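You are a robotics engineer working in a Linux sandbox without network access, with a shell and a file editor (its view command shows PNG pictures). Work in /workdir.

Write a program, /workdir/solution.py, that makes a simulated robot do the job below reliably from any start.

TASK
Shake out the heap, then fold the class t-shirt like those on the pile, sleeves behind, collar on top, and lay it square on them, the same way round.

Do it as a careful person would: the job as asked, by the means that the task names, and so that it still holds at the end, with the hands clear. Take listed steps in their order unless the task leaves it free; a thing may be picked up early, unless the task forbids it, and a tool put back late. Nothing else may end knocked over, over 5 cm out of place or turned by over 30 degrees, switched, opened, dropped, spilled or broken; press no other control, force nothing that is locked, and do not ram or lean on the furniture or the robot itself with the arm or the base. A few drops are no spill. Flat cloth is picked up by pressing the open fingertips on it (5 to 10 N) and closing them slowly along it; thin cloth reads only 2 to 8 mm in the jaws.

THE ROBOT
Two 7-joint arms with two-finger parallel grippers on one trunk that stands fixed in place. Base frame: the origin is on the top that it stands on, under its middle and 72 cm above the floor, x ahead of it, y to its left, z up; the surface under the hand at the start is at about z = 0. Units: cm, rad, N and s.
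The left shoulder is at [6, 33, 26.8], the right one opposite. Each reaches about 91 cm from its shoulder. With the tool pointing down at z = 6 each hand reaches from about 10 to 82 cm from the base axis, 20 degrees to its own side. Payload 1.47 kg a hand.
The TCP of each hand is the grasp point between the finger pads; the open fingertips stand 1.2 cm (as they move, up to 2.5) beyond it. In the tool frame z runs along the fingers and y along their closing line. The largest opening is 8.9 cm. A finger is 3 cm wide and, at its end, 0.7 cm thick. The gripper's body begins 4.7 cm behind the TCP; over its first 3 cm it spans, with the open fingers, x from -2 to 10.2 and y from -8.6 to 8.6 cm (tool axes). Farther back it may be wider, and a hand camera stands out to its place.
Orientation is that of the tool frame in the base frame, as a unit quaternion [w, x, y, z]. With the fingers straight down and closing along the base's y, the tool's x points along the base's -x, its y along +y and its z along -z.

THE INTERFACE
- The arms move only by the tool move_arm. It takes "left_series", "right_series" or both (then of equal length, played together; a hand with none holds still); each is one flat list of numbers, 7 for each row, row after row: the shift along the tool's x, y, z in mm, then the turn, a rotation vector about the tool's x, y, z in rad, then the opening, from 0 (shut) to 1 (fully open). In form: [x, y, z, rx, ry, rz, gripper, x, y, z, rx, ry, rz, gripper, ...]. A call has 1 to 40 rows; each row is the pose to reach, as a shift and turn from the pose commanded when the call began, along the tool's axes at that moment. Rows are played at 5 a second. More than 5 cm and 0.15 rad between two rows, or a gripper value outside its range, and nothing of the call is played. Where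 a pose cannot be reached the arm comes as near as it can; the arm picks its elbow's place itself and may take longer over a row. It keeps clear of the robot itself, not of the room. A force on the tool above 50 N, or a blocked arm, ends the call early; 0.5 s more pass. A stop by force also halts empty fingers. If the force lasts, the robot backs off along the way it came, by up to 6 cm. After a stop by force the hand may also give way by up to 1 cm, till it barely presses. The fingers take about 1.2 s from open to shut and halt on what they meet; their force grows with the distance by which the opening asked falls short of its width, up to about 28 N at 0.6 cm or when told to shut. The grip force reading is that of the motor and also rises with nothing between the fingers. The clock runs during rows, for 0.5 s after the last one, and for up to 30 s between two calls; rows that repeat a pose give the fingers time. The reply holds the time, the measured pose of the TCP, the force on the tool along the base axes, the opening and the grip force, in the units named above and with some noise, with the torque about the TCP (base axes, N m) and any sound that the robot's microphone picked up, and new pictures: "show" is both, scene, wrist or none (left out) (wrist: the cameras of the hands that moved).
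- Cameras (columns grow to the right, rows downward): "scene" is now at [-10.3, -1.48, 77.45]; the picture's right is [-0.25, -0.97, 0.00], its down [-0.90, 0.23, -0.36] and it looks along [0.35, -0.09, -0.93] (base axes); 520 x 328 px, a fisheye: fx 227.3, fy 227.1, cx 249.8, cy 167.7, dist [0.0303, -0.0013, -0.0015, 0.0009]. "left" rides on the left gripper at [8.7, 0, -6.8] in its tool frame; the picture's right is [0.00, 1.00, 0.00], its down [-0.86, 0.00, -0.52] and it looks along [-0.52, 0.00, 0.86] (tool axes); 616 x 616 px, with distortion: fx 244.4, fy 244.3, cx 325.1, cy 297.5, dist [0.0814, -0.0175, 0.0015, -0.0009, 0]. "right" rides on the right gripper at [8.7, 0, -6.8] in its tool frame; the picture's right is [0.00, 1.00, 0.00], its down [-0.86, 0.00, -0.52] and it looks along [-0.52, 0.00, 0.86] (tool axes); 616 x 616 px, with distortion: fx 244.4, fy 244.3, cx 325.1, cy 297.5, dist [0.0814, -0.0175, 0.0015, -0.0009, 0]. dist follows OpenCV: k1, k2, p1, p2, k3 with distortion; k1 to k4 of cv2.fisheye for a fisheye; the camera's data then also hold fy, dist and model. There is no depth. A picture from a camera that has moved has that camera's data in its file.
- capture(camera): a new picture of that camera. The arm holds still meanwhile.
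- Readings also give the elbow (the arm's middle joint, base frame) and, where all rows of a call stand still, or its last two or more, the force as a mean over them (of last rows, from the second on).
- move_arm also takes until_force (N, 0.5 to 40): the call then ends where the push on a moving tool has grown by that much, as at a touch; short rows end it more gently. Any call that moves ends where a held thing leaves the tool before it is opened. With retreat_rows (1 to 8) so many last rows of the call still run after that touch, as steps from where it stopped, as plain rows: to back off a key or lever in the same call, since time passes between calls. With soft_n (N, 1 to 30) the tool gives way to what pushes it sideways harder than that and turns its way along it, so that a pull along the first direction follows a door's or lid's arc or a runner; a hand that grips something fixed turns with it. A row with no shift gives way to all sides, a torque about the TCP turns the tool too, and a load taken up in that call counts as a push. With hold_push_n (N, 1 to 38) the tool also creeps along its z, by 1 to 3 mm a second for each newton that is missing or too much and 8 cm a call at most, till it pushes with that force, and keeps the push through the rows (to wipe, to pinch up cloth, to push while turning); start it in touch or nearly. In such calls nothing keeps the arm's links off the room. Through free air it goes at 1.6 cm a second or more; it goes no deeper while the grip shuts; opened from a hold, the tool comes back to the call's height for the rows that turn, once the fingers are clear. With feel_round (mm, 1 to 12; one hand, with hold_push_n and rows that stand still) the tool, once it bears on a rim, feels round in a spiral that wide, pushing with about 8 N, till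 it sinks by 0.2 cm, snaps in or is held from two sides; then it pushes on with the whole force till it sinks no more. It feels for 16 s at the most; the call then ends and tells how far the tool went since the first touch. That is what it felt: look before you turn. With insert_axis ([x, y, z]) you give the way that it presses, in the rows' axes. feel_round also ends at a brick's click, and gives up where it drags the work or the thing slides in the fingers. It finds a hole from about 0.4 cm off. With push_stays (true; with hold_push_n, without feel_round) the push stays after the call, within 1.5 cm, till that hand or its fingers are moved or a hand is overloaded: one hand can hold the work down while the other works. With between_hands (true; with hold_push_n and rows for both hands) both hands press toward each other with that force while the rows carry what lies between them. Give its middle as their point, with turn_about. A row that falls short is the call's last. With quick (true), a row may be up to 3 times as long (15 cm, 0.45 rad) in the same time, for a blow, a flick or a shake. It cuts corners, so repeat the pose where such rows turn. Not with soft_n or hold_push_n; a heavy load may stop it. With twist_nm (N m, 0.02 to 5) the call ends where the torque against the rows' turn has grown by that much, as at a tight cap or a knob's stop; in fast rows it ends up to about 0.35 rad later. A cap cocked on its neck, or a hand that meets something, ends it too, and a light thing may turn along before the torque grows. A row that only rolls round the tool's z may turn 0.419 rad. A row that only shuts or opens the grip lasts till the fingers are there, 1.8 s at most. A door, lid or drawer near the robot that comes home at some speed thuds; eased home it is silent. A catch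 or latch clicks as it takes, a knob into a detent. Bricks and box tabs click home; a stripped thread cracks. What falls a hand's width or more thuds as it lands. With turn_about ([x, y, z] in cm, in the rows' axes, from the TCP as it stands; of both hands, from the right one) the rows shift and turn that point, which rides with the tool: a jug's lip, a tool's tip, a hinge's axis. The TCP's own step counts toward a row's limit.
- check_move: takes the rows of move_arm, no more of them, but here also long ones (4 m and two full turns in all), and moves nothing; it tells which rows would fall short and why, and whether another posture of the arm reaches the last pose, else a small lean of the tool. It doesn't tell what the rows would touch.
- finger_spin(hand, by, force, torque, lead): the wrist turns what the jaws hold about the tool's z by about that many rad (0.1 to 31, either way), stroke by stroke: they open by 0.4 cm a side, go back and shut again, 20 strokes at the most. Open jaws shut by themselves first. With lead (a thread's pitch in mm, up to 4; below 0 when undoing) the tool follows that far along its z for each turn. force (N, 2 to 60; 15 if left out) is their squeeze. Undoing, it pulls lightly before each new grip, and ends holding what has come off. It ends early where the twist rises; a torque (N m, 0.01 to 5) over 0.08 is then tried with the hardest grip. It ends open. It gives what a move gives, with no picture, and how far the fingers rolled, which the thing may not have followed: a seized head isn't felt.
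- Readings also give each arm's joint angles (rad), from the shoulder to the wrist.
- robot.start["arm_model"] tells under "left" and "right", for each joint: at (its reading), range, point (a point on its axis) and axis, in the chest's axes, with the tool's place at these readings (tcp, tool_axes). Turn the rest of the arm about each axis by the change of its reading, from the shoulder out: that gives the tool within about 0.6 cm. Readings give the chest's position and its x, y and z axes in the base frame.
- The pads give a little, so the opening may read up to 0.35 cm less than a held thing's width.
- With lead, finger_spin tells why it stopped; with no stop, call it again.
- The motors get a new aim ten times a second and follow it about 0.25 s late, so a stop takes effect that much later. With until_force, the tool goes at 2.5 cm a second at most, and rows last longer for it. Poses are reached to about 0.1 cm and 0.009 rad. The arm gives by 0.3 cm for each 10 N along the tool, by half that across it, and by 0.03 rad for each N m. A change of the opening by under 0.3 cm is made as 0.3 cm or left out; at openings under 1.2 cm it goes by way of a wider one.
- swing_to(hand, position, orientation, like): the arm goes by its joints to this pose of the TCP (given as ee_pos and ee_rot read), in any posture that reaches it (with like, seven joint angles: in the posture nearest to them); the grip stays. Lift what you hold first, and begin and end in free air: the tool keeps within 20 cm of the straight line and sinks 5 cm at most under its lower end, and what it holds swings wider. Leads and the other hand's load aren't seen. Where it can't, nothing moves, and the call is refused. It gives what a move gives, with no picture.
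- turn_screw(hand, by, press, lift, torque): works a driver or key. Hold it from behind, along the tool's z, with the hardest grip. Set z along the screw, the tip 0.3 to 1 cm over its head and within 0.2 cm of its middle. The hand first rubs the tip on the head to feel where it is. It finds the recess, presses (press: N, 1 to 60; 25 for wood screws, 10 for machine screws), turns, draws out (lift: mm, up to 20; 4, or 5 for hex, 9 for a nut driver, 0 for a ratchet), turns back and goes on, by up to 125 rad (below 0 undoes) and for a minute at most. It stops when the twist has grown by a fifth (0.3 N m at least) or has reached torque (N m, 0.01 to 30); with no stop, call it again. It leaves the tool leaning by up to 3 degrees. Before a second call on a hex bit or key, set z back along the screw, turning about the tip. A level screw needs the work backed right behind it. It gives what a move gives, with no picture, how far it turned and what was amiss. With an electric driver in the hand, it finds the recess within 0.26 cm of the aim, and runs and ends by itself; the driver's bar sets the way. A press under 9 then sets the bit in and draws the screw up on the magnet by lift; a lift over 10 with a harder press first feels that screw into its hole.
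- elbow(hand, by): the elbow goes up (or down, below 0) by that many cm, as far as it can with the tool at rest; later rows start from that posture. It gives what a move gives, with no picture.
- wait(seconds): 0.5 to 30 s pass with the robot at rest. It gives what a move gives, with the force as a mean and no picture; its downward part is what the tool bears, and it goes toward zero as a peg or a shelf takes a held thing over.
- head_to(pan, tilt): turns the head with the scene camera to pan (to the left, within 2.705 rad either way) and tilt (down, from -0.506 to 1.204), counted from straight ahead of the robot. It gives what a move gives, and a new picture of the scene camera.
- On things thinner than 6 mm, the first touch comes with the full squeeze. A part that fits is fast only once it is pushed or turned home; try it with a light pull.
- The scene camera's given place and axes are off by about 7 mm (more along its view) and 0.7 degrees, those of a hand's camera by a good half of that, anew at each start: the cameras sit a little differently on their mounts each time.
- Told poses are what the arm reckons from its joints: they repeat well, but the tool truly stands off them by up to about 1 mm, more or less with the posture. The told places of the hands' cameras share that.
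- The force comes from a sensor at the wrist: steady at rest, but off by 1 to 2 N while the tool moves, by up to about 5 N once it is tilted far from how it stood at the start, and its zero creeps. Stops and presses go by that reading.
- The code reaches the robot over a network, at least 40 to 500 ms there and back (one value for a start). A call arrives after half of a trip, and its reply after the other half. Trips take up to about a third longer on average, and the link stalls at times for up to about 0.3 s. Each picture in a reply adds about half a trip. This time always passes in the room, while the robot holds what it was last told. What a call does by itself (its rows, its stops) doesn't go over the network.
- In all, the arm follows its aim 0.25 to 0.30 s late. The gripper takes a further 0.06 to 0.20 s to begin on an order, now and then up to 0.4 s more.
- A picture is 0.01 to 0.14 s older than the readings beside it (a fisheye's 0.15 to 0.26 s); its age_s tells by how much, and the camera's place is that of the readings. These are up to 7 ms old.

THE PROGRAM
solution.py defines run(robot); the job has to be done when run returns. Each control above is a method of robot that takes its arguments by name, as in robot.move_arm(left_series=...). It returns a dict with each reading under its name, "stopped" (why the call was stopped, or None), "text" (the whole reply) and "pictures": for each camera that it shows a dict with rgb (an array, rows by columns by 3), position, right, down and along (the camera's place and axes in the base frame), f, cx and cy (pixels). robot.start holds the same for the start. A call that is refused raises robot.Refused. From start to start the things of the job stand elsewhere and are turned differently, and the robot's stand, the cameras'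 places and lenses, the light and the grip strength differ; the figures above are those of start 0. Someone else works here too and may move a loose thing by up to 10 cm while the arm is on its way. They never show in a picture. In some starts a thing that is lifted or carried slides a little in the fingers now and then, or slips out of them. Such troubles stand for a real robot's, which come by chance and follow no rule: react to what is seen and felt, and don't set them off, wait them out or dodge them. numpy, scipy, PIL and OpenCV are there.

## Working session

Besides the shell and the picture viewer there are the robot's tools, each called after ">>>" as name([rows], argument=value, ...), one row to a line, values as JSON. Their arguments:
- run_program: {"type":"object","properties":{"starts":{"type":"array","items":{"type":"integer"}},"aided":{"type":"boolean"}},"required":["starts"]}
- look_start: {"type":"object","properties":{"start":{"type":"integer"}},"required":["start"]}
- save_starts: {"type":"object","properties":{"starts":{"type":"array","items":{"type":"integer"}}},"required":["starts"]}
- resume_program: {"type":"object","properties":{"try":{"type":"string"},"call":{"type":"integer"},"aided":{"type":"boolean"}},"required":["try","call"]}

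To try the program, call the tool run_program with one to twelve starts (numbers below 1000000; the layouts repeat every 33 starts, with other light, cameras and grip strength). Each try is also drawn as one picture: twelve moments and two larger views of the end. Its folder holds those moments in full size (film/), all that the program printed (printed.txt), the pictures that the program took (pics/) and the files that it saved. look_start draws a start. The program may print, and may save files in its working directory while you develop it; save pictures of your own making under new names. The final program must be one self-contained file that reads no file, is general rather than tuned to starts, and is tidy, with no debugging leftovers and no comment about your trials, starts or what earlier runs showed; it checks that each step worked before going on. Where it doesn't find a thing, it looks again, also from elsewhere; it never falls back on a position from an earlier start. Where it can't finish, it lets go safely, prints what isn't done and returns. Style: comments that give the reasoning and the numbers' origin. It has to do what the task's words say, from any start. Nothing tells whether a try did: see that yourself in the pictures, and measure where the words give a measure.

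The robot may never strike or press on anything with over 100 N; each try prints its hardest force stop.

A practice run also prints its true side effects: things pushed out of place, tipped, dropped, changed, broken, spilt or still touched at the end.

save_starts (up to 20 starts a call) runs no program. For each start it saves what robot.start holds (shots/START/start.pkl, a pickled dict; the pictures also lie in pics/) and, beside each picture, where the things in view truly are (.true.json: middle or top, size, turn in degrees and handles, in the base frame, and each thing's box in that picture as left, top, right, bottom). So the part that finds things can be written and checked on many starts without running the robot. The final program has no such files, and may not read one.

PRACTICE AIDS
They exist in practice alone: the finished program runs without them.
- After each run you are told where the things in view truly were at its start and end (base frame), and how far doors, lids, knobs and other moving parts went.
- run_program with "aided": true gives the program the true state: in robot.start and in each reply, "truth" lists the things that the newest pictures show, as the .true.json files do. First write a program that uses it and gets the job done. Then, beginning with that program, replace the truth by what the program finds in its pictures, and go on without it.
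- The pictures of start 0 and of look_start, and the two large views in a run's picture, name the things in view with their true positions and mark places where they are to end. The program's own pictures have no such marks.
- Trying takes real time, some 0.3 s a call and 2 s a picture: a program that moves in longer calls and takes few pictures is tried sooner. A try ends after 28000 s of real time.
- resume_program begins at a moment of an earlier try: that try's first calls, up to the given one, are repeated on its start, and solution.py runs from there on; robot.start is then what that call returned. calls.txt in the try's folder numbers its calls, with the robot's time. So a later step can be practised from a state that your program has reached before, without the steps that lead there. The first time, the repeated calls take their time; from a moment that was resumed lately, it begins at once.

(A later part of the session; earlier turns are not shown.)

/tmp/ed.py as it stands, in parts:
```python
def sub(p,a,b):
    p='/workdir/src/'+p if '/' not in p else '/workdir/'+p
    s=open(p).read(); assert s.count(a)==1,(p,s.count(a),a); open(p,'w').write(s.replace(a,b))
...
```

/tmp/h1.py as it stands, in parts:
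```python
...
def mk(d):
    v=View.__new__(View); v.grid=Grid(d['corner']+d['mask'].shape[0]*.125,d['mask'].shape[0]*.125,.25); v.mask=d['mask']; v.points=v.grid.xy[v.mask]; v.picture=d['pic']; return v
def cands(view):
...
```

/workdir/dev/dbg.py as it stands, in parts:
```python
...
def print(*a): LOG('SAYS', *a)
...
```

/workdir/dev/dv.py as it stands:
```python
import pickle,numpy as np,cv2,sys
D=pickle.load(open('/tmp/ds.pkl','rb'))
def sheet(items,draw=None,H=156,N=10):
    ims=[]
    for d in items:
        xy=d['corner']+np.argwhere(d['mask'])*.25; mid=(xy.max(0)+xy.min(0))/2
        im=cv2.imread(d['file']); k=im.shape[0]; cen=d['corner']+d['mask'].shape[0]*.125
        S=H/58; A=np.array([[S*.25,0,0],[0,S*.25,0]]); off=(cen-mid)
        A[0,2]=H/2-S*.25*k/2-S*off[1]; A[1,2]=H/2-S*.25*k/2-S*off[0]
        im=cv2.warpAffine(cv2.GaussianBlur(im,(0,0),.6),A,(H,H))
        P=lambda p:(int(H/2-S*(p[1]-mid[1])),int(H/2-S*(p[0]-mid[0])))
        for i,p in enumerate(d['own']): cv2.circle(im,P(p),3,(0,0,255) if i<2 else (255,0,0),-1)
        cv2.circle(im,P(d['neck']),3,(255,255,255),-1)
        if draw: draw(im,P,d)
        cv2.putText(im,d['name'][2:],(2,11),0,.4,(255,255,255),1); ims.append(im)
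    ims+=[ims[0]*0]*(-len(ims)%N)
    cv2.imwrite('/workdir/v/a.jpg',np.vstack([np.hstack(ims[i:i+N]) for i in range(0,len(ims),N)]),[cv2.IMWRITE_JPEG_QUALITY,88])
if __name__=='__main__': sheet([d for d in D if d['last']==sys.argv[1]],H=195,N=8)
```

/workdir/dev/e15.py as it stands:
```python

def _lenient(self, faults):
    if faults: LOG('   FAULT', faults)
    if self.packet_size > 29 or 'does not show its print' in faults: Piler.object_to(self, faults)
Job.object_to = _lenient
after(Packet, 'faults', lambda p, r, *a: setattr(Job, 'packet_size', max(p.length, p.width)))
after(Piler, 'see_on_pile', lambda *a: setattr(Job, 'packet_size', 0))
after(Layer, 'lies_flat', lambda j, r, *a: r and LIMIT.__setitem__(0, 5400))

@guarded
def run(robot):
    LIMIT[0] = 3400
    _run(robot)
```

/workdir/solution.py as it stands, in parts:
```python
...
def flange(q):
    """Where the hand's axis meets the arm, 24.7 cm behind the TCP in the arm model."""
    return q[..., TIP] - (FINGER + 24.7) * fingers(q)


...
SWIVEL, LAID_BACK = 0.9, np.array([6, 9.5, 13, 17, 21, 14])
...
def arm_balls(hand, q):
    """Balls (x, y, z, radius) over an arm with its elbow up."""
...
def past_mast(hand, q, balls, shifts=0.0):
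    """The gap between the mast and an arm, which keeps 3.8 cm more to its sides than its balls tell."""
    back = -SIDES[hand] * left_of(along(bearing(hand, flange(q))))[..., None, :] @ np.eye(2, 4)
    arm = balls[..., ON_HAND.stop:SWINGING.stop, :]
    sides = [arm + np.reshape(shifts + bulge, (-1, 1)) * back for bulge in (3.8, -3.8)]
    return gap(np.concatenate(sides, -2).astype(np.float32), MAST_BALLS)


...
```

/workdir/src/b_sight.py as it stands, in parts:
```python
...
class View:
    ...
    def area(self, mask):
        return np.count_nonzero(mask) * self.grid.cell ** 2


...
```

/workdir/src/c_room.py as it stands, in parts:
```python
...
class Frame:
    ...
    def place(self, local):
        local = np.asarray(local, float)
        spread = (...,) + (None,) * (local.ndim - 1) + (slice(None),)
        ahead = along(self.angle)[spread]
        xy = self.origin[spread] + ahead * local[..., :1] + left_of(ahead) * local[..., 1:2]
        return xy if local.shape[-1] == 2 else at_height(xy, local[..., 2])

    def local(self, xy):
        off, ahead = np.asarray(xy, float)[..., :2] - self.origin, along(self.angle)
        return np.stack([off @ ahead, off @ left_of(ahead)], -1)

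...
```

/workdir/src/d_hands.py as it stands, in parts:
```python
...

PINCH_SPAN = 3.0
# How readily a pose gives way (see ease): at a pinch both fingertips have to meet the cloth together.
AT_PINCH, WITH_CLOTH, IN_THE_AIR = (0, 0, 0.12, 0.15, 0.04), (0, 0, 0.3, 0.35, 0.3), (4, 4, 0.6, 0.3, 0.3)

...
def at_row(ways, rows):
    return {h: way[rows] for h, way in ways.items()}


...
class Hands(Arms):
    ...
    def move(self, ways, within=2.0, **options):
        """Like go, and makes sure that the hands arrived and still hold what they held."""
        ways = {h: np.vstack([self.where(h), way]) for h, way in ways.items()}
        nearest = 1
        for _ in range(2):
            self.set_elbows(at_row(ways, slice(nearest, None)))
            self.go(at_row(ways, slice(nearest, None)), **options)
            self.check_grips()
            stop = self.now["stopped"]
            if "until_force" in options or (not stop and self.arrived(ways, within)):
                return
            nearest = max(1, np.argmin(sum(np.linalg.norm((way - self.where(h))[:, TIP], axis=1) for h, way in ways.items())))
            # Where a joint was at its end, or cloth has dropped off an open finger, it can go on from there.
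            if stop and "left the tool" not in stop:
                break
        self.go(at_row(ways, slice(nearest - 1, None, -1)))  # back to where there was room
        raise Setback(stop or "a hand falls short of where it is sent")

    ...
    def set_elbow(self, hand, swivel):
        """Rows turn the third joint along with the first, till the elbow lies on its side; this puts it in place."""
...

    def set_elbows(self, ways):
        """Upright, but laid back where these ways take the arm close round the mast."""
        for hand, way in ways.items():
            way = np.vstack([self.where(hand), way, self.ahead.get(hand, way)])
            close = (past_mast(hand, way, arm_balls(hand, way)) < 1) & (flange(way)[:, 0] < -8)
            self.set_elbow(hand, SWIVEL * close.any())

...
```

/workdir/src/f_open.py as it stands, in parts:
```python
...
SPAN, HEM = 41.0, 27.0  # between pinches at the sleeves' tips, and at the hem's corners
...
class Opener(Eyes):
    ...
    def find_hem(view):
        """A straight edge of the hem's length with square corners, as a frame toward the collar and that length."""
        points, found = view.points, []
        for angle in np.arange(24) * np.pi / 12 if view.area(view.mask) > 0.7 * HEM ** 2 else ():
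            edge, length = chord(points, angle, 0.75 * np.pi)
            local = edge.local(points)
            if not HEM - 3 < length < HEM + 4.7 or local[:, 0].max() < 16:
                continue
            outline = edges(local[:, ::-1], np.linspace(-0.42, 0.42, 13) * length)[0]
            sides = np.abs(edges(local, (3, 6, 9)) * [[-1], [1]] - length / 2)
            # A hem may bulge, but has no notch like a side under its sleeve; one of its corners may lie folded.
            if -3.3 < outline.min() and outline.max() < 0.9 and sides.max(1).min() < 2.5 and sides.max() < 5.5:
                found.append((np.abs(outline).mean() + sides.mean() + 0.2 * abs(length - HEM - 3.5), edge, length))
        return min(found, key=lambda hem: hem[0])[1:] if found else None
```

```bash
cd /workdir; grep -n '^5[0-7] \[' runs/028_start18/log.txt | cut -c1-700; tail -30 runs/028_start18/log.txt | cut -c1-400; cat dev/e17.py
```

```text
62:50 [275 t=111.2 c=22] pinch<lift_onto_pile L -12.0,22.7,-0.3,-4.5,-0.0,0.1 w0.0 F7 q2.8,-0.4,-0.3,3.1,-0.2,0.5,-1.9 R -14.4,11.0,-0.3,4.3,0.0,0.1 w0.0 F6 q0.1,-0.9,2.0,2.2,1.1,0.8,-3.0  
63:51 [280 t=113.1 c=22] pinch<lift_onto_pile L -11.4,23.0,3.7,-4.5,0.2,0.2 w0.0 F0 q2.8,-0.4,-0.2,2.9,-0.0,0.9,-1.9 R -14.1,10.5,3.7,4.2,0.5,0.2 w0.0 F-0 q0.2,-1.1,1.8,2.0,0.7,1.0,-2.5  
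66:52 [284 t=115.3 c=22] lift_onto_pile<run L -11.6,22.8,21.0,-4.5,0.1,0.0 w0.0 F-0 q2.7,-0.9,-0.0,2.7,-0.0,1.5,-1.8 R -14.3,10.6,21.0,4.3,0.4,0.1 w0.0 F-0 q0.3,-0.9,1.5,1.9,0.5,1.3,-2.7  
68:53 [292 t=120.2 c=22] lift_onto_pile<run L -6.9,-15.1,27.7,-5.0,1.0,-0.4 w0.0 F-0 q2.4,0.2,-0.1,1.8,-1.0,1.6,-2.5 R -15.9,-23.8,27.6,3.9,0.3,-0.1 w0.0 F0 q1.2,-1.3,0.8,2.2,0.6,2.1,-2.2  
70:54 [298 t=122.6 c=22] lift_onto_pile<run L -10.6,-11.1,20.2,-5.1,0.6,-0.4 w0.0 F-0 q2.4,0.1,-0.1,2.1,-0.8,1.3,-2.4 R -20.2,-19.1,19.2,3.9,0.2,-0.2 w0.0 F-0 q1.0,-1.2,1.1,2.2,0.8,1.9,-2.2  left hand out of reach, approached as far as the arm can: row 8 (row 8: the arm would meet the robot's body; short by 1.2 cm and 0.07 rad)
72:55 [300 t=123.6 c=22] lift_onto_pile<run L -10.6,-11.1,20.2,-5.1,0.6,-0.4 w0.0 F-0 q2.4,0.1,-0.1,2.1,-0.8,1.3,-2.4 R -20.3,-19.0,19.3,3.9,0.2,-0.2 w0.0 F0 q1.0,-1.2,1.1,2.3,0.8,1.9,-2.2  left hand out of reach, approached as far as the arm can: row 1 (row 1: the arm would meet the robot's body; short by 1.2 cm and 0.052 rad)
73:56 [303 t=125.4 c=22] lift_onto_pile<run L -6.9,-15.0,27.6,-5.0,1.0,-0.4 w0.0 F-0 q2.4,0.2,-0.1,1.8,-1.0,1.6,-2.5 R -15.9,-23.8,27.6,3.9,0.3,-0.1 w0.0 F-0 q1.2,-1.3,0.8,2.2,0.6,2.1,-2.2  
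   elbow right 0.9 [-17.69, -30.19, 44.6] want z 43.1
50 [275 t=111.2 c=22] pinch<lift_onto_pile L -12.0,22.7,-0.3,-4.5,-0.0,0.1 w0.0 F7 q2.8,-0.4,-0.3,3.1,-0.2,0.5,-1.9 R -14.4,11.0,-0.3,4.3,0.0,0.1 w0.0 F6 q0.1,-0.9,2.0,2.2,1.1,0.8,-3.0  
51 [280 t=113.1 c=22] pinch<lift_onto_pile L -11.4,23.0,3.7,-4.5,0.2,0.2 w0.0 F0 q2.8,-0.4,-0.2,2.9,-0.0,0.9,-1.9 R -14.1,10.5,3.7,4.2,0.5,0.2 w0.0 F-0 q0.2,-1.1,1.8,2.0,0.7,1.0,-2.5  
   held 0.40,0.40
   elbow right 0.9 [-21.39, -34.31, 38.4] want z 42.7
52 [284 t=115.3 c=22] lift_onto_pile<run L -11.6,22.8,21.0,-4.5,0.1,0.0 w0.0 F-0 q2.7,-0.9,-0.0,2.7,-0.0,1.5,-1.8 R -14.3,10.6,21.0,4.3,0.4,0.1 w0.0 F-0 q0.3,-0.9,1.5,1.9,0.5,1.3,-2.7  
   elbow right 0.9 [-16.69, -34.7, 46.0] want z 47.8
53 [292 t=120.2 c=22] lift_onto_pile<run L -6.9,-15.1,27.7,-5.0,1.0,-0.4 w0.0 F-0 q2.4,0.2,-0.1,1.8,-1.0,1.6,-2.5 R -15.9,-23.8,27.6,3.9,0.3,-0.1 w0.0 F0 q1.2,-1.3,0.8,2.2,0.6,2.1,-2.2  
   elbow right 0.9 [-7.58, -56.7, 38.59] want z 48.1
54 [298 t=122.6 c=22] lift_onto_pile<run L -10.6,-11.1,20.2,-5.1,0.6,-0.4 w0.0 F-0 q2.4,0.1,-0.1,2.1,-0.8,1.3,-2.4 R -20.2,-19.1,19.2,3.9,0.2,-0.2 w0.0 F-0 q1.0,-1.2,1.1,2.2,0.8,1.9,-2.2  left hand out of reach, approached as far as the arm can: row 8 (row 8: the arm would meet the robot's body; short by 1.2 cm and 0.07 rad)
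   elbow right 0.9 [-12.09, -53.2, 39.21] want z 48.1
55 [300 t=123.6 c=22] lift_onto_pile<run L -10.6,-11.1,20.2,-5.1,0.6,-0.4 w0.0 F-0 q2.4,0.1,-0.1,2.1,-0.8,1.3,-2.4 R -20.3,-19.0,19.3,3.9,0.2,-0.2 w0.0 F0 q1.0,-1.2,1.1,2.3,0.8,1.9,-2.2  left hand out of reach, approached as far as the arm can: row 1 (row 1: the arm would meet the robot's body; short by 1.2 cm and 0.052 rad)
56 [303 t=125.4 c=22] lift_onto_pile<run L -6.9,-15.0,27.6,-5.0,1.0,-0.4 w0.0 F-0 q2.4,0.2,-0.1,1.8,-1.0,1.6,-2.5 R -15.9,-23.8,27.6,3.9,0.3,-0.1 w0.0 F-0 q1.2,-1.3,0.8,2.2,0.6,2.1,-2.2  
Traceback (most recent call last):
  File "solution.py", line 2044, in run
    try: f(robot)
         ~^^^^^^^
  File "solution.py", line 2105, in run
    j.lift_onto_pile(ways)
    ~~~~~~~~~~~~~~~~^^^^^^
  File "solution.py", line 2066, in wrapper
    def wrapper(self, *a, **k): f(self, *a, **k); return o(self, *a, **k)
                                                         ~^^^^^^^^^^^^^^^
  File "solution.py", line 1806, in lift_onto_pile
    self.move(at_row(ways, part), within=4.0, step=step)
    ~~~~~~~~~^^^^^^^^^^^^^^^^^^^^^^^^^^^^^^^^^^^^^^^^^^^
  File "solution.py", line 718, in move
    raise Setback(stop or "a hand falls short of where it is sent")
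<run_path>.Setback: a hand falls short of where it is sent


# cloth-free run on the robot: pictures of the cloth are faked after the survey
CL = [np.array([(90, 90), (91, 90), (90, 91.)])]
def inside(poly, xy):
    g = Grid((0, 0), 100, .25); im = np.zeros(g.xy.shape[:2], 'u1'); cv2.fillPoly(im, [np.round((poly - g.corner) / .25)[:, ::-1].astype('i4')], 1); i = np.clip(((xy - g.corner) / .25).astype(int), 0, 799); return im[i[..., 0], i[..., 1]] > 0
def fake(self, camera):
    self.shot = {}; PF = self.room.pile.frame
    p, ax = self.measured(camera); pic = dict(self.robot.start['pictures'][camera]); pic.update(position=p + ax @ [8.7, 0, -6.8], right=ax @ [0, 1, 0], down=ax @ unit([-.86, 0, -.52]), along=ax @ unit([-.52, 0, .86]), dist=[0] * 5)
    v, u = np.mgrid[:616, :616].astype('f4'); rays = pic['along'] + ((u - pic['cx']) / pic['f'])[..., None] * pic['right'] + ((v - pic['cy']) / pic['fy'])[..., None] * pic['down']
    hit = lambda z: (pic['position'] + rays * ((z - pic['position'][2]) / np.minimum(rays[..., 2:], -.05)))[..., :2]
    im = np.zeros((616, 616, 3), 'u1') + np.array([190, 150, 85], 'u1'); im[inside(CL[0], hit(.8))] = (45, 100, 80)
    if len(CL) > 1: im[np.linalg.norm(hit(.8) - CL[1], axis=-1) < 3] = (210, 130, 40)
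    l = PF.local(hit(self.room.pile.height)); im[(abs(l[..., 0]) < 10.9) & (abs(l[..., 1]) < 9)] = (45, 100, 80); im[(abs(l[..., 0] + 5) < 3) & (abs(l[..., 1]) < 4)] = (210, 130, 40)
    pic['rgb'] = im; return pic
def sym(p): p = np.array(p, float); return np.r_[p, p[::-1] * [1, -1]]
def hook(cls, name, f):
    o = getattr(cls, name)
    def wrapper(self, *a, **k): f(self, *a, **k); return o(self, *a, **k)
    setattr(cls, name, wrapper)
def put(p, *pr): CL[:] = [p, *pr]
hook(Opener, 'draw_out', lambda j, h, w: put(j.drawing[h].place(sym([(-5, 1), (5, 7), (30, 2)]))))
cnt = [0]
def ld(j, ways, frame):
    if who(2).endswith('<spread'):
        cnt[0] += 1; put(frame.place(sym([(0, 15), (21, 15), (25, 22), (29, 20)]) if cnt[0] > 1 else np.array([(1, 8), (22, 22), (27, 20), (27, -20), (22, -22)])))
    else:
        put(frame.place(TT), frame.place([15, 0])); lk.f = frame; lk.n = 0
TT = sym([(-1, 5), (3, 15), (7, 23), (15, 20), (15, 15.3), (40, 15.3)])
def lk(j, expected, *a, **k):
    if who(1) == 'fold_side':
        lk.n += 1; put(lk.f.place(np.clip(TT, [-9, -8.0], [99, 99 if lk.n == 1 else 8.0])), lk.f.place([15, 0]))
    if who(2) == 'see_packet<attempt' and hasattr(lk, 'f'): put(lk.f.place(sym([(2, 9.2), (24.5, 8.2)])), lk.f.place([18, 0]))
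hook(Opener, 'lay_down', ld)
hook(Eyes, 'look', lk)
def putp(f): put(f.place(sym([(-11.2, 9.2), (11.2, 8.2)])), f.place([5, 0]))
hook(Piler, 'push', lambda j, pk, frames: putp(frames[-1]))
hook(Piler, 'lift_onto_pile', lambda j, w: put(np.array([(90, 90), (91, 90), (90, 91.)])))
Arms.width = lambda self, h: max(0.4, self.now[h + '_grip_width'])
def _el(self, r, hand, swivel):
    if swivel: LOG('   elbow', hand, swivel, self.now[hand + '_elbow'], 'want z', F(posture(hand, self.where(hand), swivel)[1]))
after(Hands, 'set_elbow', _el)

@guarded
def run(robot):
    sid = ident(robot); LOG('layout', sid); LIMIT[0] = 1500
    j = Job(robot); j.survey(); j.zone = j.find_zone(); j.plan_laying(); j.plan_opening([-s for s in j.laying])
    Arms.picture = fake
    if j.zone[0] < 0:
        put(j.zone + along(np.arange(12) * np.pi / 6) * [9, 11])
        near = j.fold(*j.lay_flat(j.look(j.zone + patch(-9, 9, 9)))); lk.f
        put(lk.f.place(sym([(2, 9.2), (24.5, 8.2)])), lk.f.place([18, 0]))
    else:
        g = min(j.gates(), key=lambda g: -j.room.pile.outside(g.origin)); near = Frame(g.place([-17, 0]), g.angle); putp(near)
        g = j.find_station(j.see_packet(near))[0]; near = Frame(g.place([-17, 0]), g.angle); putp(near)
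    packet = j.see_packet(near)
    packet, ways = j.tow(packet)
    j.lift_onto_pile(ways)
    j.square_up(packet); j.travel({}); LOG('DONE')
```

```bash
cd /workdir; ls /tmp/*.py | head -50; cat /tmp/h1.py; cat dev/ds.py | head -40; cat dev/mocks.sh; cat dev/dbg.py
```

```text
/tmp/dbgm.py
/tmp/ed.py
/tmp/h1.py
/tmp/h2.py
/tmp/h3.py
/tmp/h4.py
/tmp/p1.py
/tmp/p2.py
/tmp/q1.py
/tmp/q2.py
/tmp/q3.py
/tmp/st.py
import sys,glob; sys.path.insert(0,'dev')
from dv import *
exec(''.join(open(f).read() for f in sorted(glob.glob('src/*.py'))))
def mk(d):
    v=View.__new__(View); v.grid=Grid(d['corner']+d['mask'].shape[0]*.125,d['mask'].shape[0]*.125,.25); v.mask=d['mask']; v.points=v.grid.xy[v.mask]; v.picture=d['pic']; return v
def cands(view):
    points,found=view.points[::2],{}
    for angle in np.arange(24)*np.pi/12:
        corners=[corner(points,along(angle+s*.75*np.pi))[0] for s in (1,-1)]
        edge=Frame(np.mean(corners,0),heading(corners[0]-corners[1])-np.pi/2)
        local,length=edge.local(points),np.linalg.norm(corners[0]-corners[1])
        if not 24<length<34 or local[:,0].max()<16: continue
        outline=np.array([local[np.abs(local[:,1]-b)<.6,0].min(initial=9) for b in np.linspace(-.42,.42,13)*length])
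        sides=np.array([[(s*local[np.abs(local[:,0]-a)<1,1]).max(initial=0)-length/2 for a in (3,6,9,12)] for s in (1,-1)])
        if np.abs(outline).max()<3.5 and np.abs(sides[:,:3]).max(1).min()<4.5:
            k=round(float(edge.angle)*3); sc=np.abs(outline).mean()+np.abs(sides[:,:3]).mean()+.2*abs(length-30.5)
            if k not in found or sc<found[k][0]: found[k]=(sc,edge,length,outline,sides,corners)
    return sorted(found.values(),key=lambda c:c[0])
if __name__=='__main__':
  for d in D:
    v=mk(d)
    for sc,e,l,o,s,c in cands(v)[:2]:
        err=min(max(np.linalg.norm(np.array(c)-d['own'][p],axis=1)) for p in ([0,1],[1,0])); line=np.abs(e.local(d['own'][:2])[:,0]).max()
        if err<3 and sc<1.3 and l>28.5: break
        if sc<4.6: print(d['name'],d['last'][:4],'A%d'%v.area(v.mask),'FULL' if err<3.5 else 'part' if line<3.5 else 'no  ','sc%.1f l%.1f o%.1f/%.1f'%(sc,l,o.min(),o.max()),' '.join('%.0f'%x for x in s[0]),'|',' '.join('%.0f'%x for x in s[1]))
        if err<3.5: break
import glob,re,pickle,numpy as np,os,cv2
D=[]
for d in sorted(glob.glob('runs/024_*')+glob.glob('runs/02[7-9]_*')+glob.glob('runs/03*_*')):
    L=open(d+'/log.txt').read().split('\n'); n=0; T={}; last=''; kind={}
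    for l in L:
        m=re.match(r'(\d+) \[',l)
        if m: n=int(m[1])
        if re.match(r'   (diag|sleeves|hem)',l): last=l.split()[0]
        if 'truth look' in l:
            T[n]=(np.array(eval(l.split('own ')[1].split(' neck')[0]))[:,:2],np.array(eval(l.split('neck ')[1].split(' open')[0]))[:2],last)
    for f in sorted(glob.glob(d+'/v[0-9]*.png')):
        m=re.match(r'v(\d+)_(\d*)(.*)\.png',os.path.basename(f))
        if not re.search('spread|lay_|open_out',m[3]) or not m[2]: continue
        k=max([q for q in T if q<=int(m[2]) and q>=int(m[2])-4],default=None)
        if k is None: continue
        c,bits,shape,pic=pickle.load(open(f'{d}/v{m[1]}.pkl','rb'))
        D.append(dict(name=d[5:8]+'/'+d.split('start')[1]+'@'+m[2],tag=m[3],corner=c,mask=np.unpackbits(bits)[:shape[0]*shape[1]].reshape(shape)>0,pic=pic.astype(float),own=T[k][0],neck=T[k][1],last=T[k][2],file=f))
pickle.dump(D,open('/tmp/ds.pkl','wb')); print(len(D))
import collections; print(collections.Counter((d['name'][:3],d['tag'],d['last']) for d in D))
cd /workdir; export OMP_NUM_THREADS=1 OPENBLAS_NUM_THREADS=1; echo "$@" | tr ' ' '\n' | xargs -P2 -I{} sh -c "python3 dev/mock.py {} $MV"
for s in "$@"; do echo "== $s $(grep -v '^[0-9]' /tmp/mock$s/log.txt | grep -v '^pile\|   packet\|^None\|Traceback\|held\|flat\|FLAT\|   side\|^layout\|diag\|ONPILE\|\^\^' | tr -s ' ' | tr '\n' ';' | sed 's/room //g; s/lean0 //g; s/tuck_under/t/g; s/lifting_ways/T3/g; s/ print [0-9]*//g; s/\] [0-9.]*;/];/g' | cut -c1-${W:-620}) $(grep '^[0-9]' /tmp/mock$s/log.txt | tail -1 | cut -d' ' -f1,3,4)"; done
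python3 - "$@" <<'P'
import sys,cv2,numpy as np,os
ims=[cv2.imread(f'/tmp/mock{s}/plan.png') for s in sys.argv[1:] if os.path.exists(f'/tmp/mock{s}/plan.png')]; N=min(5,len(ims)); ims+=[ims[0]*0]*(-len(ims)%N)
cv2.imwrite('v/a.jpg',np.vstack([np.hstack(ims[i:i+N]) for i in range(0,len(ims),N)]))
P


# ---- development only
import time, pickle, sys, os
_T0 = time.time(); _N = [0]; LIMIT = [1e9]
class Overtime(BaseException): pass
def LOG(*a):
    open('log.txt', 'a').write(' '.join(str(x) for x in a) + '\n')
def print(*a): LOG('SAYS', *a)
def F(a, k=1): return ','.join(f'{v:.{k}f}' for v in np.ravel(a))
def who(n=2, skip=('go', 'play', 'call', 'move', '_logged', 'who', 'wrapper', 'lk')):
    fr = sys._getframe(1); names = []
    while fr and len(names) < n:
        if fr.f_code.co_name not in skip and fr.f_code.co_name[0] not in '_<': names.append(fr.f_code.co_name)
        fr = fr.f_back
    return '<'.join(names)
_call = Arms.call
def _logged(self, name, **kw):
    if time.time() - _T0 > LIMIT[0]: raise Overtime()
    l = _call(self, name, **kw); _N[0] += 1
    LOG(f"{_N[0]} [{time.time()-_T0:.0f} t={l['t']:.1f} c={time.process_time():.0f}] {who()} " + ' '.join(f"{h[0].upper()} {F(self.where(h)[:6])} w{l[h+'_grip_width']} F{l[h+'_wrist_force'][2]:.0f} q{F(l[h+'_joint angles'])}" for h in HANDS), (l.get('stopped') or '')[:150], ' '.join(x[:200] for x in l['text'].split('\n') if 'short' in x))
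    return l
Arms.call = _logged
def truth(r, tag=''):
    T = [t for t in r.get('truth', []) if 'teal' in t['name']]
    if not T: return None
    T = T[0]; LOG(f"   truth {tag} own {T['own_corners']} neck {T['neck']} open {T['lies_open']} top {T['top_z']} corners {T['corners']}"); return T
def ident(robot):
    for s in range(33):
        d = pickle.load(open(f'/workdir/shots/{s}/start.pkl', 'rb'))
        if np.allclose(d['left_ee_pos'], robot.start['left_ee_pos'], atol=.1) and np.allclose(d['right_ee_pos'], robot.start['right_ee_pos'], atol=.1): return s
_V = [0]
def snap(view, tag, marks=(), half=32):
    c = view.colours; g = np.exp(c[..., 2]); im = np.clip(np.stack([g * np.exp(c[..., 1]), g, g * np.exp(c[..., 0])], -1) * 1.15, 0, 255).astype('u1')
    im[~view.seen] = 40
    if view.mask is not None:
        im[view.mask & ~ndimage.binary_erosion(view.mask)] = (255, 255, 0)
        if view.area(view.mask) < 600 and max(box(view.points)[2:]) < 30: half = 20
    im = np.ascontiguousarray(im)
    for m in marks:
        i = (np.asarray(m)[:2] - view.grid.corner) / view.grid.cell; cv2.circle(im, (int(i[1]), int(i[0])), 1, (0, 0, 255), -1)
    n = im.shape[0] // 2; k = min(n, int(half / view.grid.cell)); im = im[n - k:n + k, n - k:n + k][::-1, ::-1]
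    _V[0] += 1; cv2.imwrite(f'v{_V[0]:02d}_{tag}.png', im)
    pickle.dump((view.grid.corner, np.packbits(view.mask), view.mask.shape, view.picture.astype('f2')), open(f'v{_V[0]:02d}.pkl', 'wb'))
def after(cls, name, f):
    o = getattr(cls, name)
    def wrapper(self, *a, **k):
        r = o(self, *a, **k); f(self, r, *a); return r
    setattr(cls, name, wrapper)
def _looked(self, view, *a):
    if view is None: LOG('   nothing seen'); return
    T = truth(self.shot, 'look')
    snap(view, f'{_N[0]}' + who(1)[:9], T['own_corners'] + [T['neck']] if T else ())
after(Eyes, 'look', _looked)
def _picture(self, camera):
    self.shot = self.robot.capture(camera=camera); _N[0] += 1; return self.shot['pictures'][camera]
Arms.picture = _picture
def _chosen(self, r, *a):
    lean = max(np.linalg.norm(w[0, LEAN]) for w in r[1].values())
    if who(1) not in ('let_go', 'height_by_sight', 'take_sleeves') and who(2) != 'spreading_ways<take_sleeves' and (r[2] < .5 or who(1) in ('lifting_ways',)): LOG('   room', who(1), ''.join(h[0] for h in r[1]), r[0], round(float(r[2]), 1), 'lean0', F(lean, 2))
after(Hands, 'choose', _chosen)
after(Hands, 'find_way', lambda self, r, *a: r[1] > 1.2 and LOG('   lack', ''.join(h[0] for h in r[0]), F(r[1])))
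def _flat(self, r, view, laid):
    f, l, w = squared(view.points, Frame(laid.origin, laid.angle + np.pi), .08, .5); a, b = edges(f.local(view.points), np.linspace(.05, .85, 9) * l)
    LOG('   FLAT' if r else '   notflat', f't={self.now["t"]:.0f}', F([l, w]), 'print', len(view.picture) // 16, F(f.local(view.picture).mean(0) - [l, 0]) if len(view.picture) else '', F(b, 0), F(-a, 0), 'rough', F(view.roughness(), 0))
after(Layer, 'lies_flat', _flat)
def _faults(self, r, pile, *a):
    loc = self.frame.local(self.view.points); v = self.view
    LOG('   packet', F(self.frame.origin, 0), F(np.degrees(wrap(self.frame.angle)), 0), 'LW', F([self.length, self.width]), 'w', F(np.diff(edges(loc, [9, 4.5, 0, -4, -7]), axis=0)), 'out', F((np.abs(loc) - [self.length / 2, self.width / 2]).max(0)),
        'fill', F(v.area(v.mask) / self.length / self.width, 2), 'pr', F(self.frame.local(v.picture).mean(0)) if len(v.picture) else '', 'rough', F(v.roughness(), 0), *r)
after(Packet, 'faults', _faults)
def _tv(pic, middle, height, o=Eyes.top_view):
    v = o(pic, middle, height); _tv.last = v; return v
Eyes.top_view = staticmethod(_tv)
def _onpile(self, r, packet):
    p, v = self.room.pile, _tv.last; loc = p.frame.local(v.points); T = truth(self.shot, 'end')
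    snap(v, f'{_N[0]}pile', [*p.frame.place([(a * 11.45, b * 9.45) for a in (-1, 0, 1) for b in (-1, 0, 1)])], 20)
    LOG('   ONPILE', f't={self.now["t"]:.0f}', 'off', F(r[0]), 'ext', F(loc.max(0)), F(-loc.min(0)), 'w', F(np.diff(edges(loc, [-9, -4.5, 0, 4, 7]), axis=0)), 'rough', F(v.roughness(), 0), *r[1])
    if T: LOG('   END corners', F(p.frame.local(T['corners'])), 'own', F(p.frame.local(T['own_corners'])), 'neck', F(p.frame.local(T['neck'])), 'top', T['top_z'])
after(Piler, 'see_on_pile', _onpile)
after(Folder, 'fold_side', lambda self, r, v, f, s, *a: LOG('   side', F(np.diff(edges(f.local(r.points), [3, 11, 19, 27, 35]), axis=0)), 'rough', F(r.roughness(), 0)))
after(Piler, 'find_station', lambda self, r, *a: LOG('   station', F(r[1].origin), F(np.degrees(wrap(r[1].angle)), 0)))
after(Hands, 'pinch', lambda self, r, *a: who(1) in ('tuck_under', 'lift_onto_pile') and LOG('   held', F([self.width(h) for h in HANDS if h in self.holding], 2)))
after(Eyes, 'measure_pile', lambda self, p, *a: LOG('pile', *((F(p.frame.origin), F(np.degrees(p.frame.angle)), F([p.length, p.width, p.height])) if p else ())))
after(Layer, 'take_sleeves', lambda self, r, v, *a: LOG('   sleeves', r, 'print', len(v.picture) // 16))
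after(Opener, 'take_diagonal', lambda self, r, *a: LOG('   diag'))
after(Layer, 'lay_by_hem', lambda self, r, *a: LOG('   hem', [s for s, (f, _) in self.laying.items() if f is r], F(a[1])))
def keep(j):
    pickle.dump(dict(table=vars(j.room.table), pile=(j.room.pile.frame.origin, j.room.pile.frame.angle, j.room.pile.length, j.room.pile.width, j.room.pile.height), zone=j.zone), open('state.pkl', 'wb'))
def _planned(j, *a):
    LOG('final', *[f'{n}{s}: {F(f.origin, 0)} {F(np.degrees(wrap(f.angle)), 0)}' for n, d in (('L', {f'{s}{"e" * (t is OVER_EDGE)}': f for s, (f, t) in j.laying.items()}), ('S', j.spreading)) for s, f in d.items()]); keep(j)
    j.call('head_to', pan=0 if j.zone[0] > 0 else -2.7, tilt=1.2)
after(Opener, 'plan_opening', _planned)
_usable = usable
def usable(plans):
    LOG('bf', *[f'{s}: {F(p[0])}' for s, p in plans.items()]); return _usable(plans)
def guarded(f):
    def run(robot):
        import traceback
        try: f(robot)
        except Overtime: LOG('OVERTIME')
        except Exception: LOG(traceback.format_exc())
    return run
_run = run
```

```bash
cd /workdir; cat > /tmp/h5.py <<'E'
import sys; sys.path.insert(0,'/tmp')
from h1 import *
n=0
for d in D:
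    v=mk(d); h=Opener.find_hem(v)
    own=d['own']; 
    if h:
        e,l=h; c=e.place([(0,l/2),(0,-l/2)])
        err=min(max(np.linalg.norm(np.array(c)-own[p],axis=1)) for p in ([0,1],[1,0])); line=np.abs(e.local(own[:2])[:,0]).max()
        k='FULL' if err<3.5 else 'part' if line<3.5 else 'WRONG'
        if k!='FULL': print(d['name'],d['last'],k,round(l,1),round(err,1))
        else: n+=1
    else:
        cs=[c for c in cands(v) if min(max(np.linalg.norm(np.array(c[5])-own[p],axis=1)) for p in ([0,1],[1,0]))<3.5]
        if cs: sc,e,l,o,s,c=cs[0]; print(d['name'],d['last'],'MISSED sc%.1f l%.1f o%.1f/%.1f'%(sc,l,o.min(),o.max()),s.round(0).tolist())
print(n,len(D))
E
python3 /tmp/h5.py
```

```text
024/79@243 diag WRONG 31.2 32.8
024/79@295 diag WRONG 30.9 36.8
024/87@266 diag WRONG 26.0 41.4
024/88@213 diag WRONG 24.9 42.2
024/88@237 sleeves WRONG 24.1 36.4
024/88@291 hem part 29.6 4.5
027/100@83 hem part 27.7 3.7
027/100@123 hem part 30.8 3.5
027/103@199 diag MISSED sc3.7 l29.0 o-1.5/-0.8 [[2.0, 0.0, -5.0, -9.0], [2.0, 3.0, 4.0, 4.0]]
027/103@215 sleeves part 25.0 3.9
027/103@235 hem part 27.2 4.2
027/105@90 sleeves part 25.4 3.5
027/105@107 hem part 27.2 4.3
027/106@75 diag MISSED sc4.0 l24.4 o-1.1/0.7 [[1.0, 2.0, 3.0, 6.0], [0.0, -2.0, -6.0, -7.0]]
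027/106@98 sleeves WRONG 25.5 33.4
027/106@134 diag part 28.3 8.4
027/106@152 hem part 30.1 9.4
027/106@168 sleeves WRONG 27.0 25.8
027/109@84 sleeves part 27.1 5.7
027/109@102 hem part 28.6 4.7
027/109@138 hem WRONG 31.2 33.9
027/112@70 diag WRONG 24.7 4.6
027/112@88 hem WRONG 25.0 6.2
027/120@104 sleeves part 26.9 6.0
027/120@129 hem part 27.6 6.1
89 147
```

```bash
cd /workdir; cat > /tmp/h5.py <<'E'
import sys; sys.path.insert(0,'/tmp')
from h1 import *
R=[]
for d in D:
    v=mk(d); h=Opener.find_hem(v)
    own=d['own']; 
    if h:
        e,l=h; c=e.place([(0,l/2),(0,-l/2)])
        err=min(max(np.linalg.norm(np.array(c)-own[p],axis=1)) for p in ([0,1],[1,0])); line=np.abs(e.local(own[:2])[:,0]).max()
        k='FULL' if err<3.5 else 'part' if line<3.5 else 'WRONG'
        R.append((k,d['last'],round(v.area(v.mask)),round(l,1),round(e.local(v.points)[:,0].max()),d['name']))
for k in ('WRONG','part','FULL'):
    print(k,[r[1:5] if k=='FULL' else r[1:] for r in sorted(R,key=lambda r:r[2]) if r[0]==k][:30])
E
python3 /tmp/h5.py
```

```text
WRONG [('sleeves', 592, np.float64(25.5), 34, '027/106@98'), ('diag', 735, np.float64(30.9), 37, '024/79@295'), ('diag', 744, np.float64(26.0), 32, '024/87@266'), ('sleeves', 746, np.float64(27.0), 29, '027/106@168'), ('diag', 763, np.float64(24.7), 39, '027/112@70'), ('diag', 775, np.float64(31.2), 37, '024/79@243'), ('diag', 844, np.float64(24.9), 39, '024/88@213'), ('sleeves', 850, np.float64(24.1), 39, '024/88@237'), ('hem', 1068, np.float64(31.2), 36, '027/109@138'), ('hem', 1137, np.float64(25.0), 39, '027/112@88')]
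part [('sleeves', 757, np.float64(27.1), 36, '027/109@84'), ('diag', 813, np.float64(28.3), 40, '027/106@134'), ('sleeves', 951, np.float64(26.9), 41, '027/120@104'), ('hem', 971, np.float64(27.6), 39, '027/120@129'), ('hem', 996, np.float64(30.1), 40, '027/106@152'), ('hem', 1052, np.float64(27.2), 40, '027/105@107'), ('hem', 1092, np.float64(28.6), 40, '027/109@102'), ('sleeves', 1161, np.float64(25.4), 38, '027/105@90'), ('hem', 1170, np.float64(30.8), 40, '027/100@123'), ('hem', 1171, np.float64(27.2), 42, '027/103@235'), ('hem', 1196, np.float64(27.7), 38, '027/100@83'), ('sleeves', 1210, np.float64(25.0), 43, '027/103@215'), ('hem', 1223, np.float64(29.6), 40, '024/88@291')]
FULL [('diag', 547, np.float64(30.5), 26), ('diag', 784, np.float64(30.0), 38), ('diag', 818, np.float64(29.0), 36), ('diag', 902, np.float64(27.7), 41), ('sleeves', 912, np.float64(24.5), 33), ('sleeves', 915, np.float64(24.3), 42), ('sleeves', 916, np.float64(29.9), 30), ('sleeves', 1009, np.float64(30.3), 30), ('sleeves', 1015, np.float64(30.0), 33), ('sleeves', 1016, np.float64(29.1), 34), ('sleeves', 1034, np.float64(31.1), 34), ('sleeves', 1038, np.float64(30.8), 33), ('sleeves', 1046, np.float64(30.8), 37), ('sleeves', 1052, np.float64(30.7), 33), ('sleeves', 1056, np.float64(26.2), 39), ('sleeves', 1063, np.float64(30.3), 34), ('sleeves', 1066, np.float64(29.9), 35), ('sleeves', 1074, np.float64(30.8), 32), ('sleeves', 1082, np.float64(30.6), 36), ('sleeves', 1082, np.float64(30.9), 32), ('sleeves', 1082, np.float64(31.1), 35), ('sleeves', 1096, np.float64(31.2), 35), ('sleeves', 1113, np.float64(30.4), 35), ('sleeves', 1114, np.float64(31.1), 33), ('sleeves', 1126, np.float64(31.1), 34), ('sleeves', 1129, np.float64(30.3), 33), ('sleeves', 1132, np.float64(31.0), 35), ('sleeves', 1134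, np.float64(31.1), 35), ('sleeves', 1136, np.float64(31.4), 37), ('sleeves', 1142, np.float64(30.4), 34)]
```

```bash
cd /workdir; python3 - <<'E'
import sys; sys.path.insert(0,'/tmp')
from ed import *
sub('src/f_open.py',"view.area(view.mask) > 0.7 * HEM ** 2","view.area(view.mask) > 1.2 * HEM ** 2")
sub('src/d_hands.py',"""        for _ in range(2):
            self.set_elbows(at_row(ways, slice(nearest, None)))""","""        for close in (CLOSE, 3 * CLOSE):
            self.set_elbows(at_row(ways, slice(nearest, None)), close)""")
sub('src/d_hands.py',"""    def set_elbows(self, ways):
        \"\"\"Upright, but laid back where these ways take the arm close round the mast.\"\"\"""","""    def set_elbows(self, ways, close=CLOSE):
        \"\"\"Upright, but laid back where these ways take the arm close round the mast.\"\"\"""")
sub('src/d_hands.py',"""            close = (past_mast(hand, way, arm_balls(hand, way)) < 1) & (flange(way)[:, 0] < -8)
            self.set_elbow(hand, SWIVEL * close.any())""","""            round_mast = (past_mast(hand, way, arm_balls(hand, way)) < close) & (flange(way)[:, 0] < -8)
            self.set_elbow(hand, SWIVEL * round_mast.any())""")
sub('src/d_hands.py',"PINCH_SPAN = 3.0\n","PINCH_SPAN = 3.0\nCLOSE = 1.8  # about the error of the balls that stand for an arm\n")
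E
cat /tmp/ed.py; cat src/*.py dev/dbg.py dev/e15.py /tmp/dbgm.py > solution.py; W=300 sh dev/mocks.sh 18 7 2>&1 | tail -8
```

```text
def sub(p,a,b):
    p='/workdir/src/'+p if '/' not in p else '/workdir/'+p
    s=open(p).read(); assert s.count(a)==1,(p,s.count(a),a); open(p,'w').write(s.replace(a,b))
def between(p,a,b,new):
    p='/workdir/src/'+p if '/' not in p else '/workdir/'+p
    s=open(p).read(); i=s.index(a); j=s.index(b,i) if b else len(s); open(p,'w').write(s[:i]+new+s[j:])
== 18 bf 1: -0.7 -1: -0.3;bf 1: 1.2 -1: 0.4;final L-1: 31,22 -105 L1: 19,-23 48 S1: 22,-15 51 S-1: 41,-16 138; sleeves -1; hem [1]; station -5.0,15.0 168; stwhy slide 0.7 firm 0.4,8.2 pile 6.0; [('lspan', -0.9), ('rbelow', 1.7), ('rmastH', 0.6), ('rmastA', 0.9), ('arms', 0.7), ('arms', 0.7)]; [('lspan', - 141 t=313.4 c=23]
== 7 bf 1: 0.7 -1: -0.5;bf 1: 3.0 -1: 3.1;final L1: -54,16 -12 L-1: -17,1 153 S-1: -20,5 141 S1: -50,19 -6; why spreading_ways [(1, 'arms', -2.2), (2, 'lmastH', -1.1)] {'left': '-27.1,1.3,20.1,-3.1,0.7,-0.0', 'right': '-26.6,36.5,20.1,2.0,-0.7,0.9'}; why spreading_ways [(0, 'arms', -1.3), (1, 'arms', -3. 137 t=301.5 c=23]
```

```bash
cd /workdir; sed -i 's/5400/5800/; s/3400/4000/' dev/e15.py; cat src/*.py dev/dbg.py dev/e15.py > solution.py; python3 -c "import solution"; rm -rf old/src029; cp -r src old/src029
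```

```text
(no output)
```

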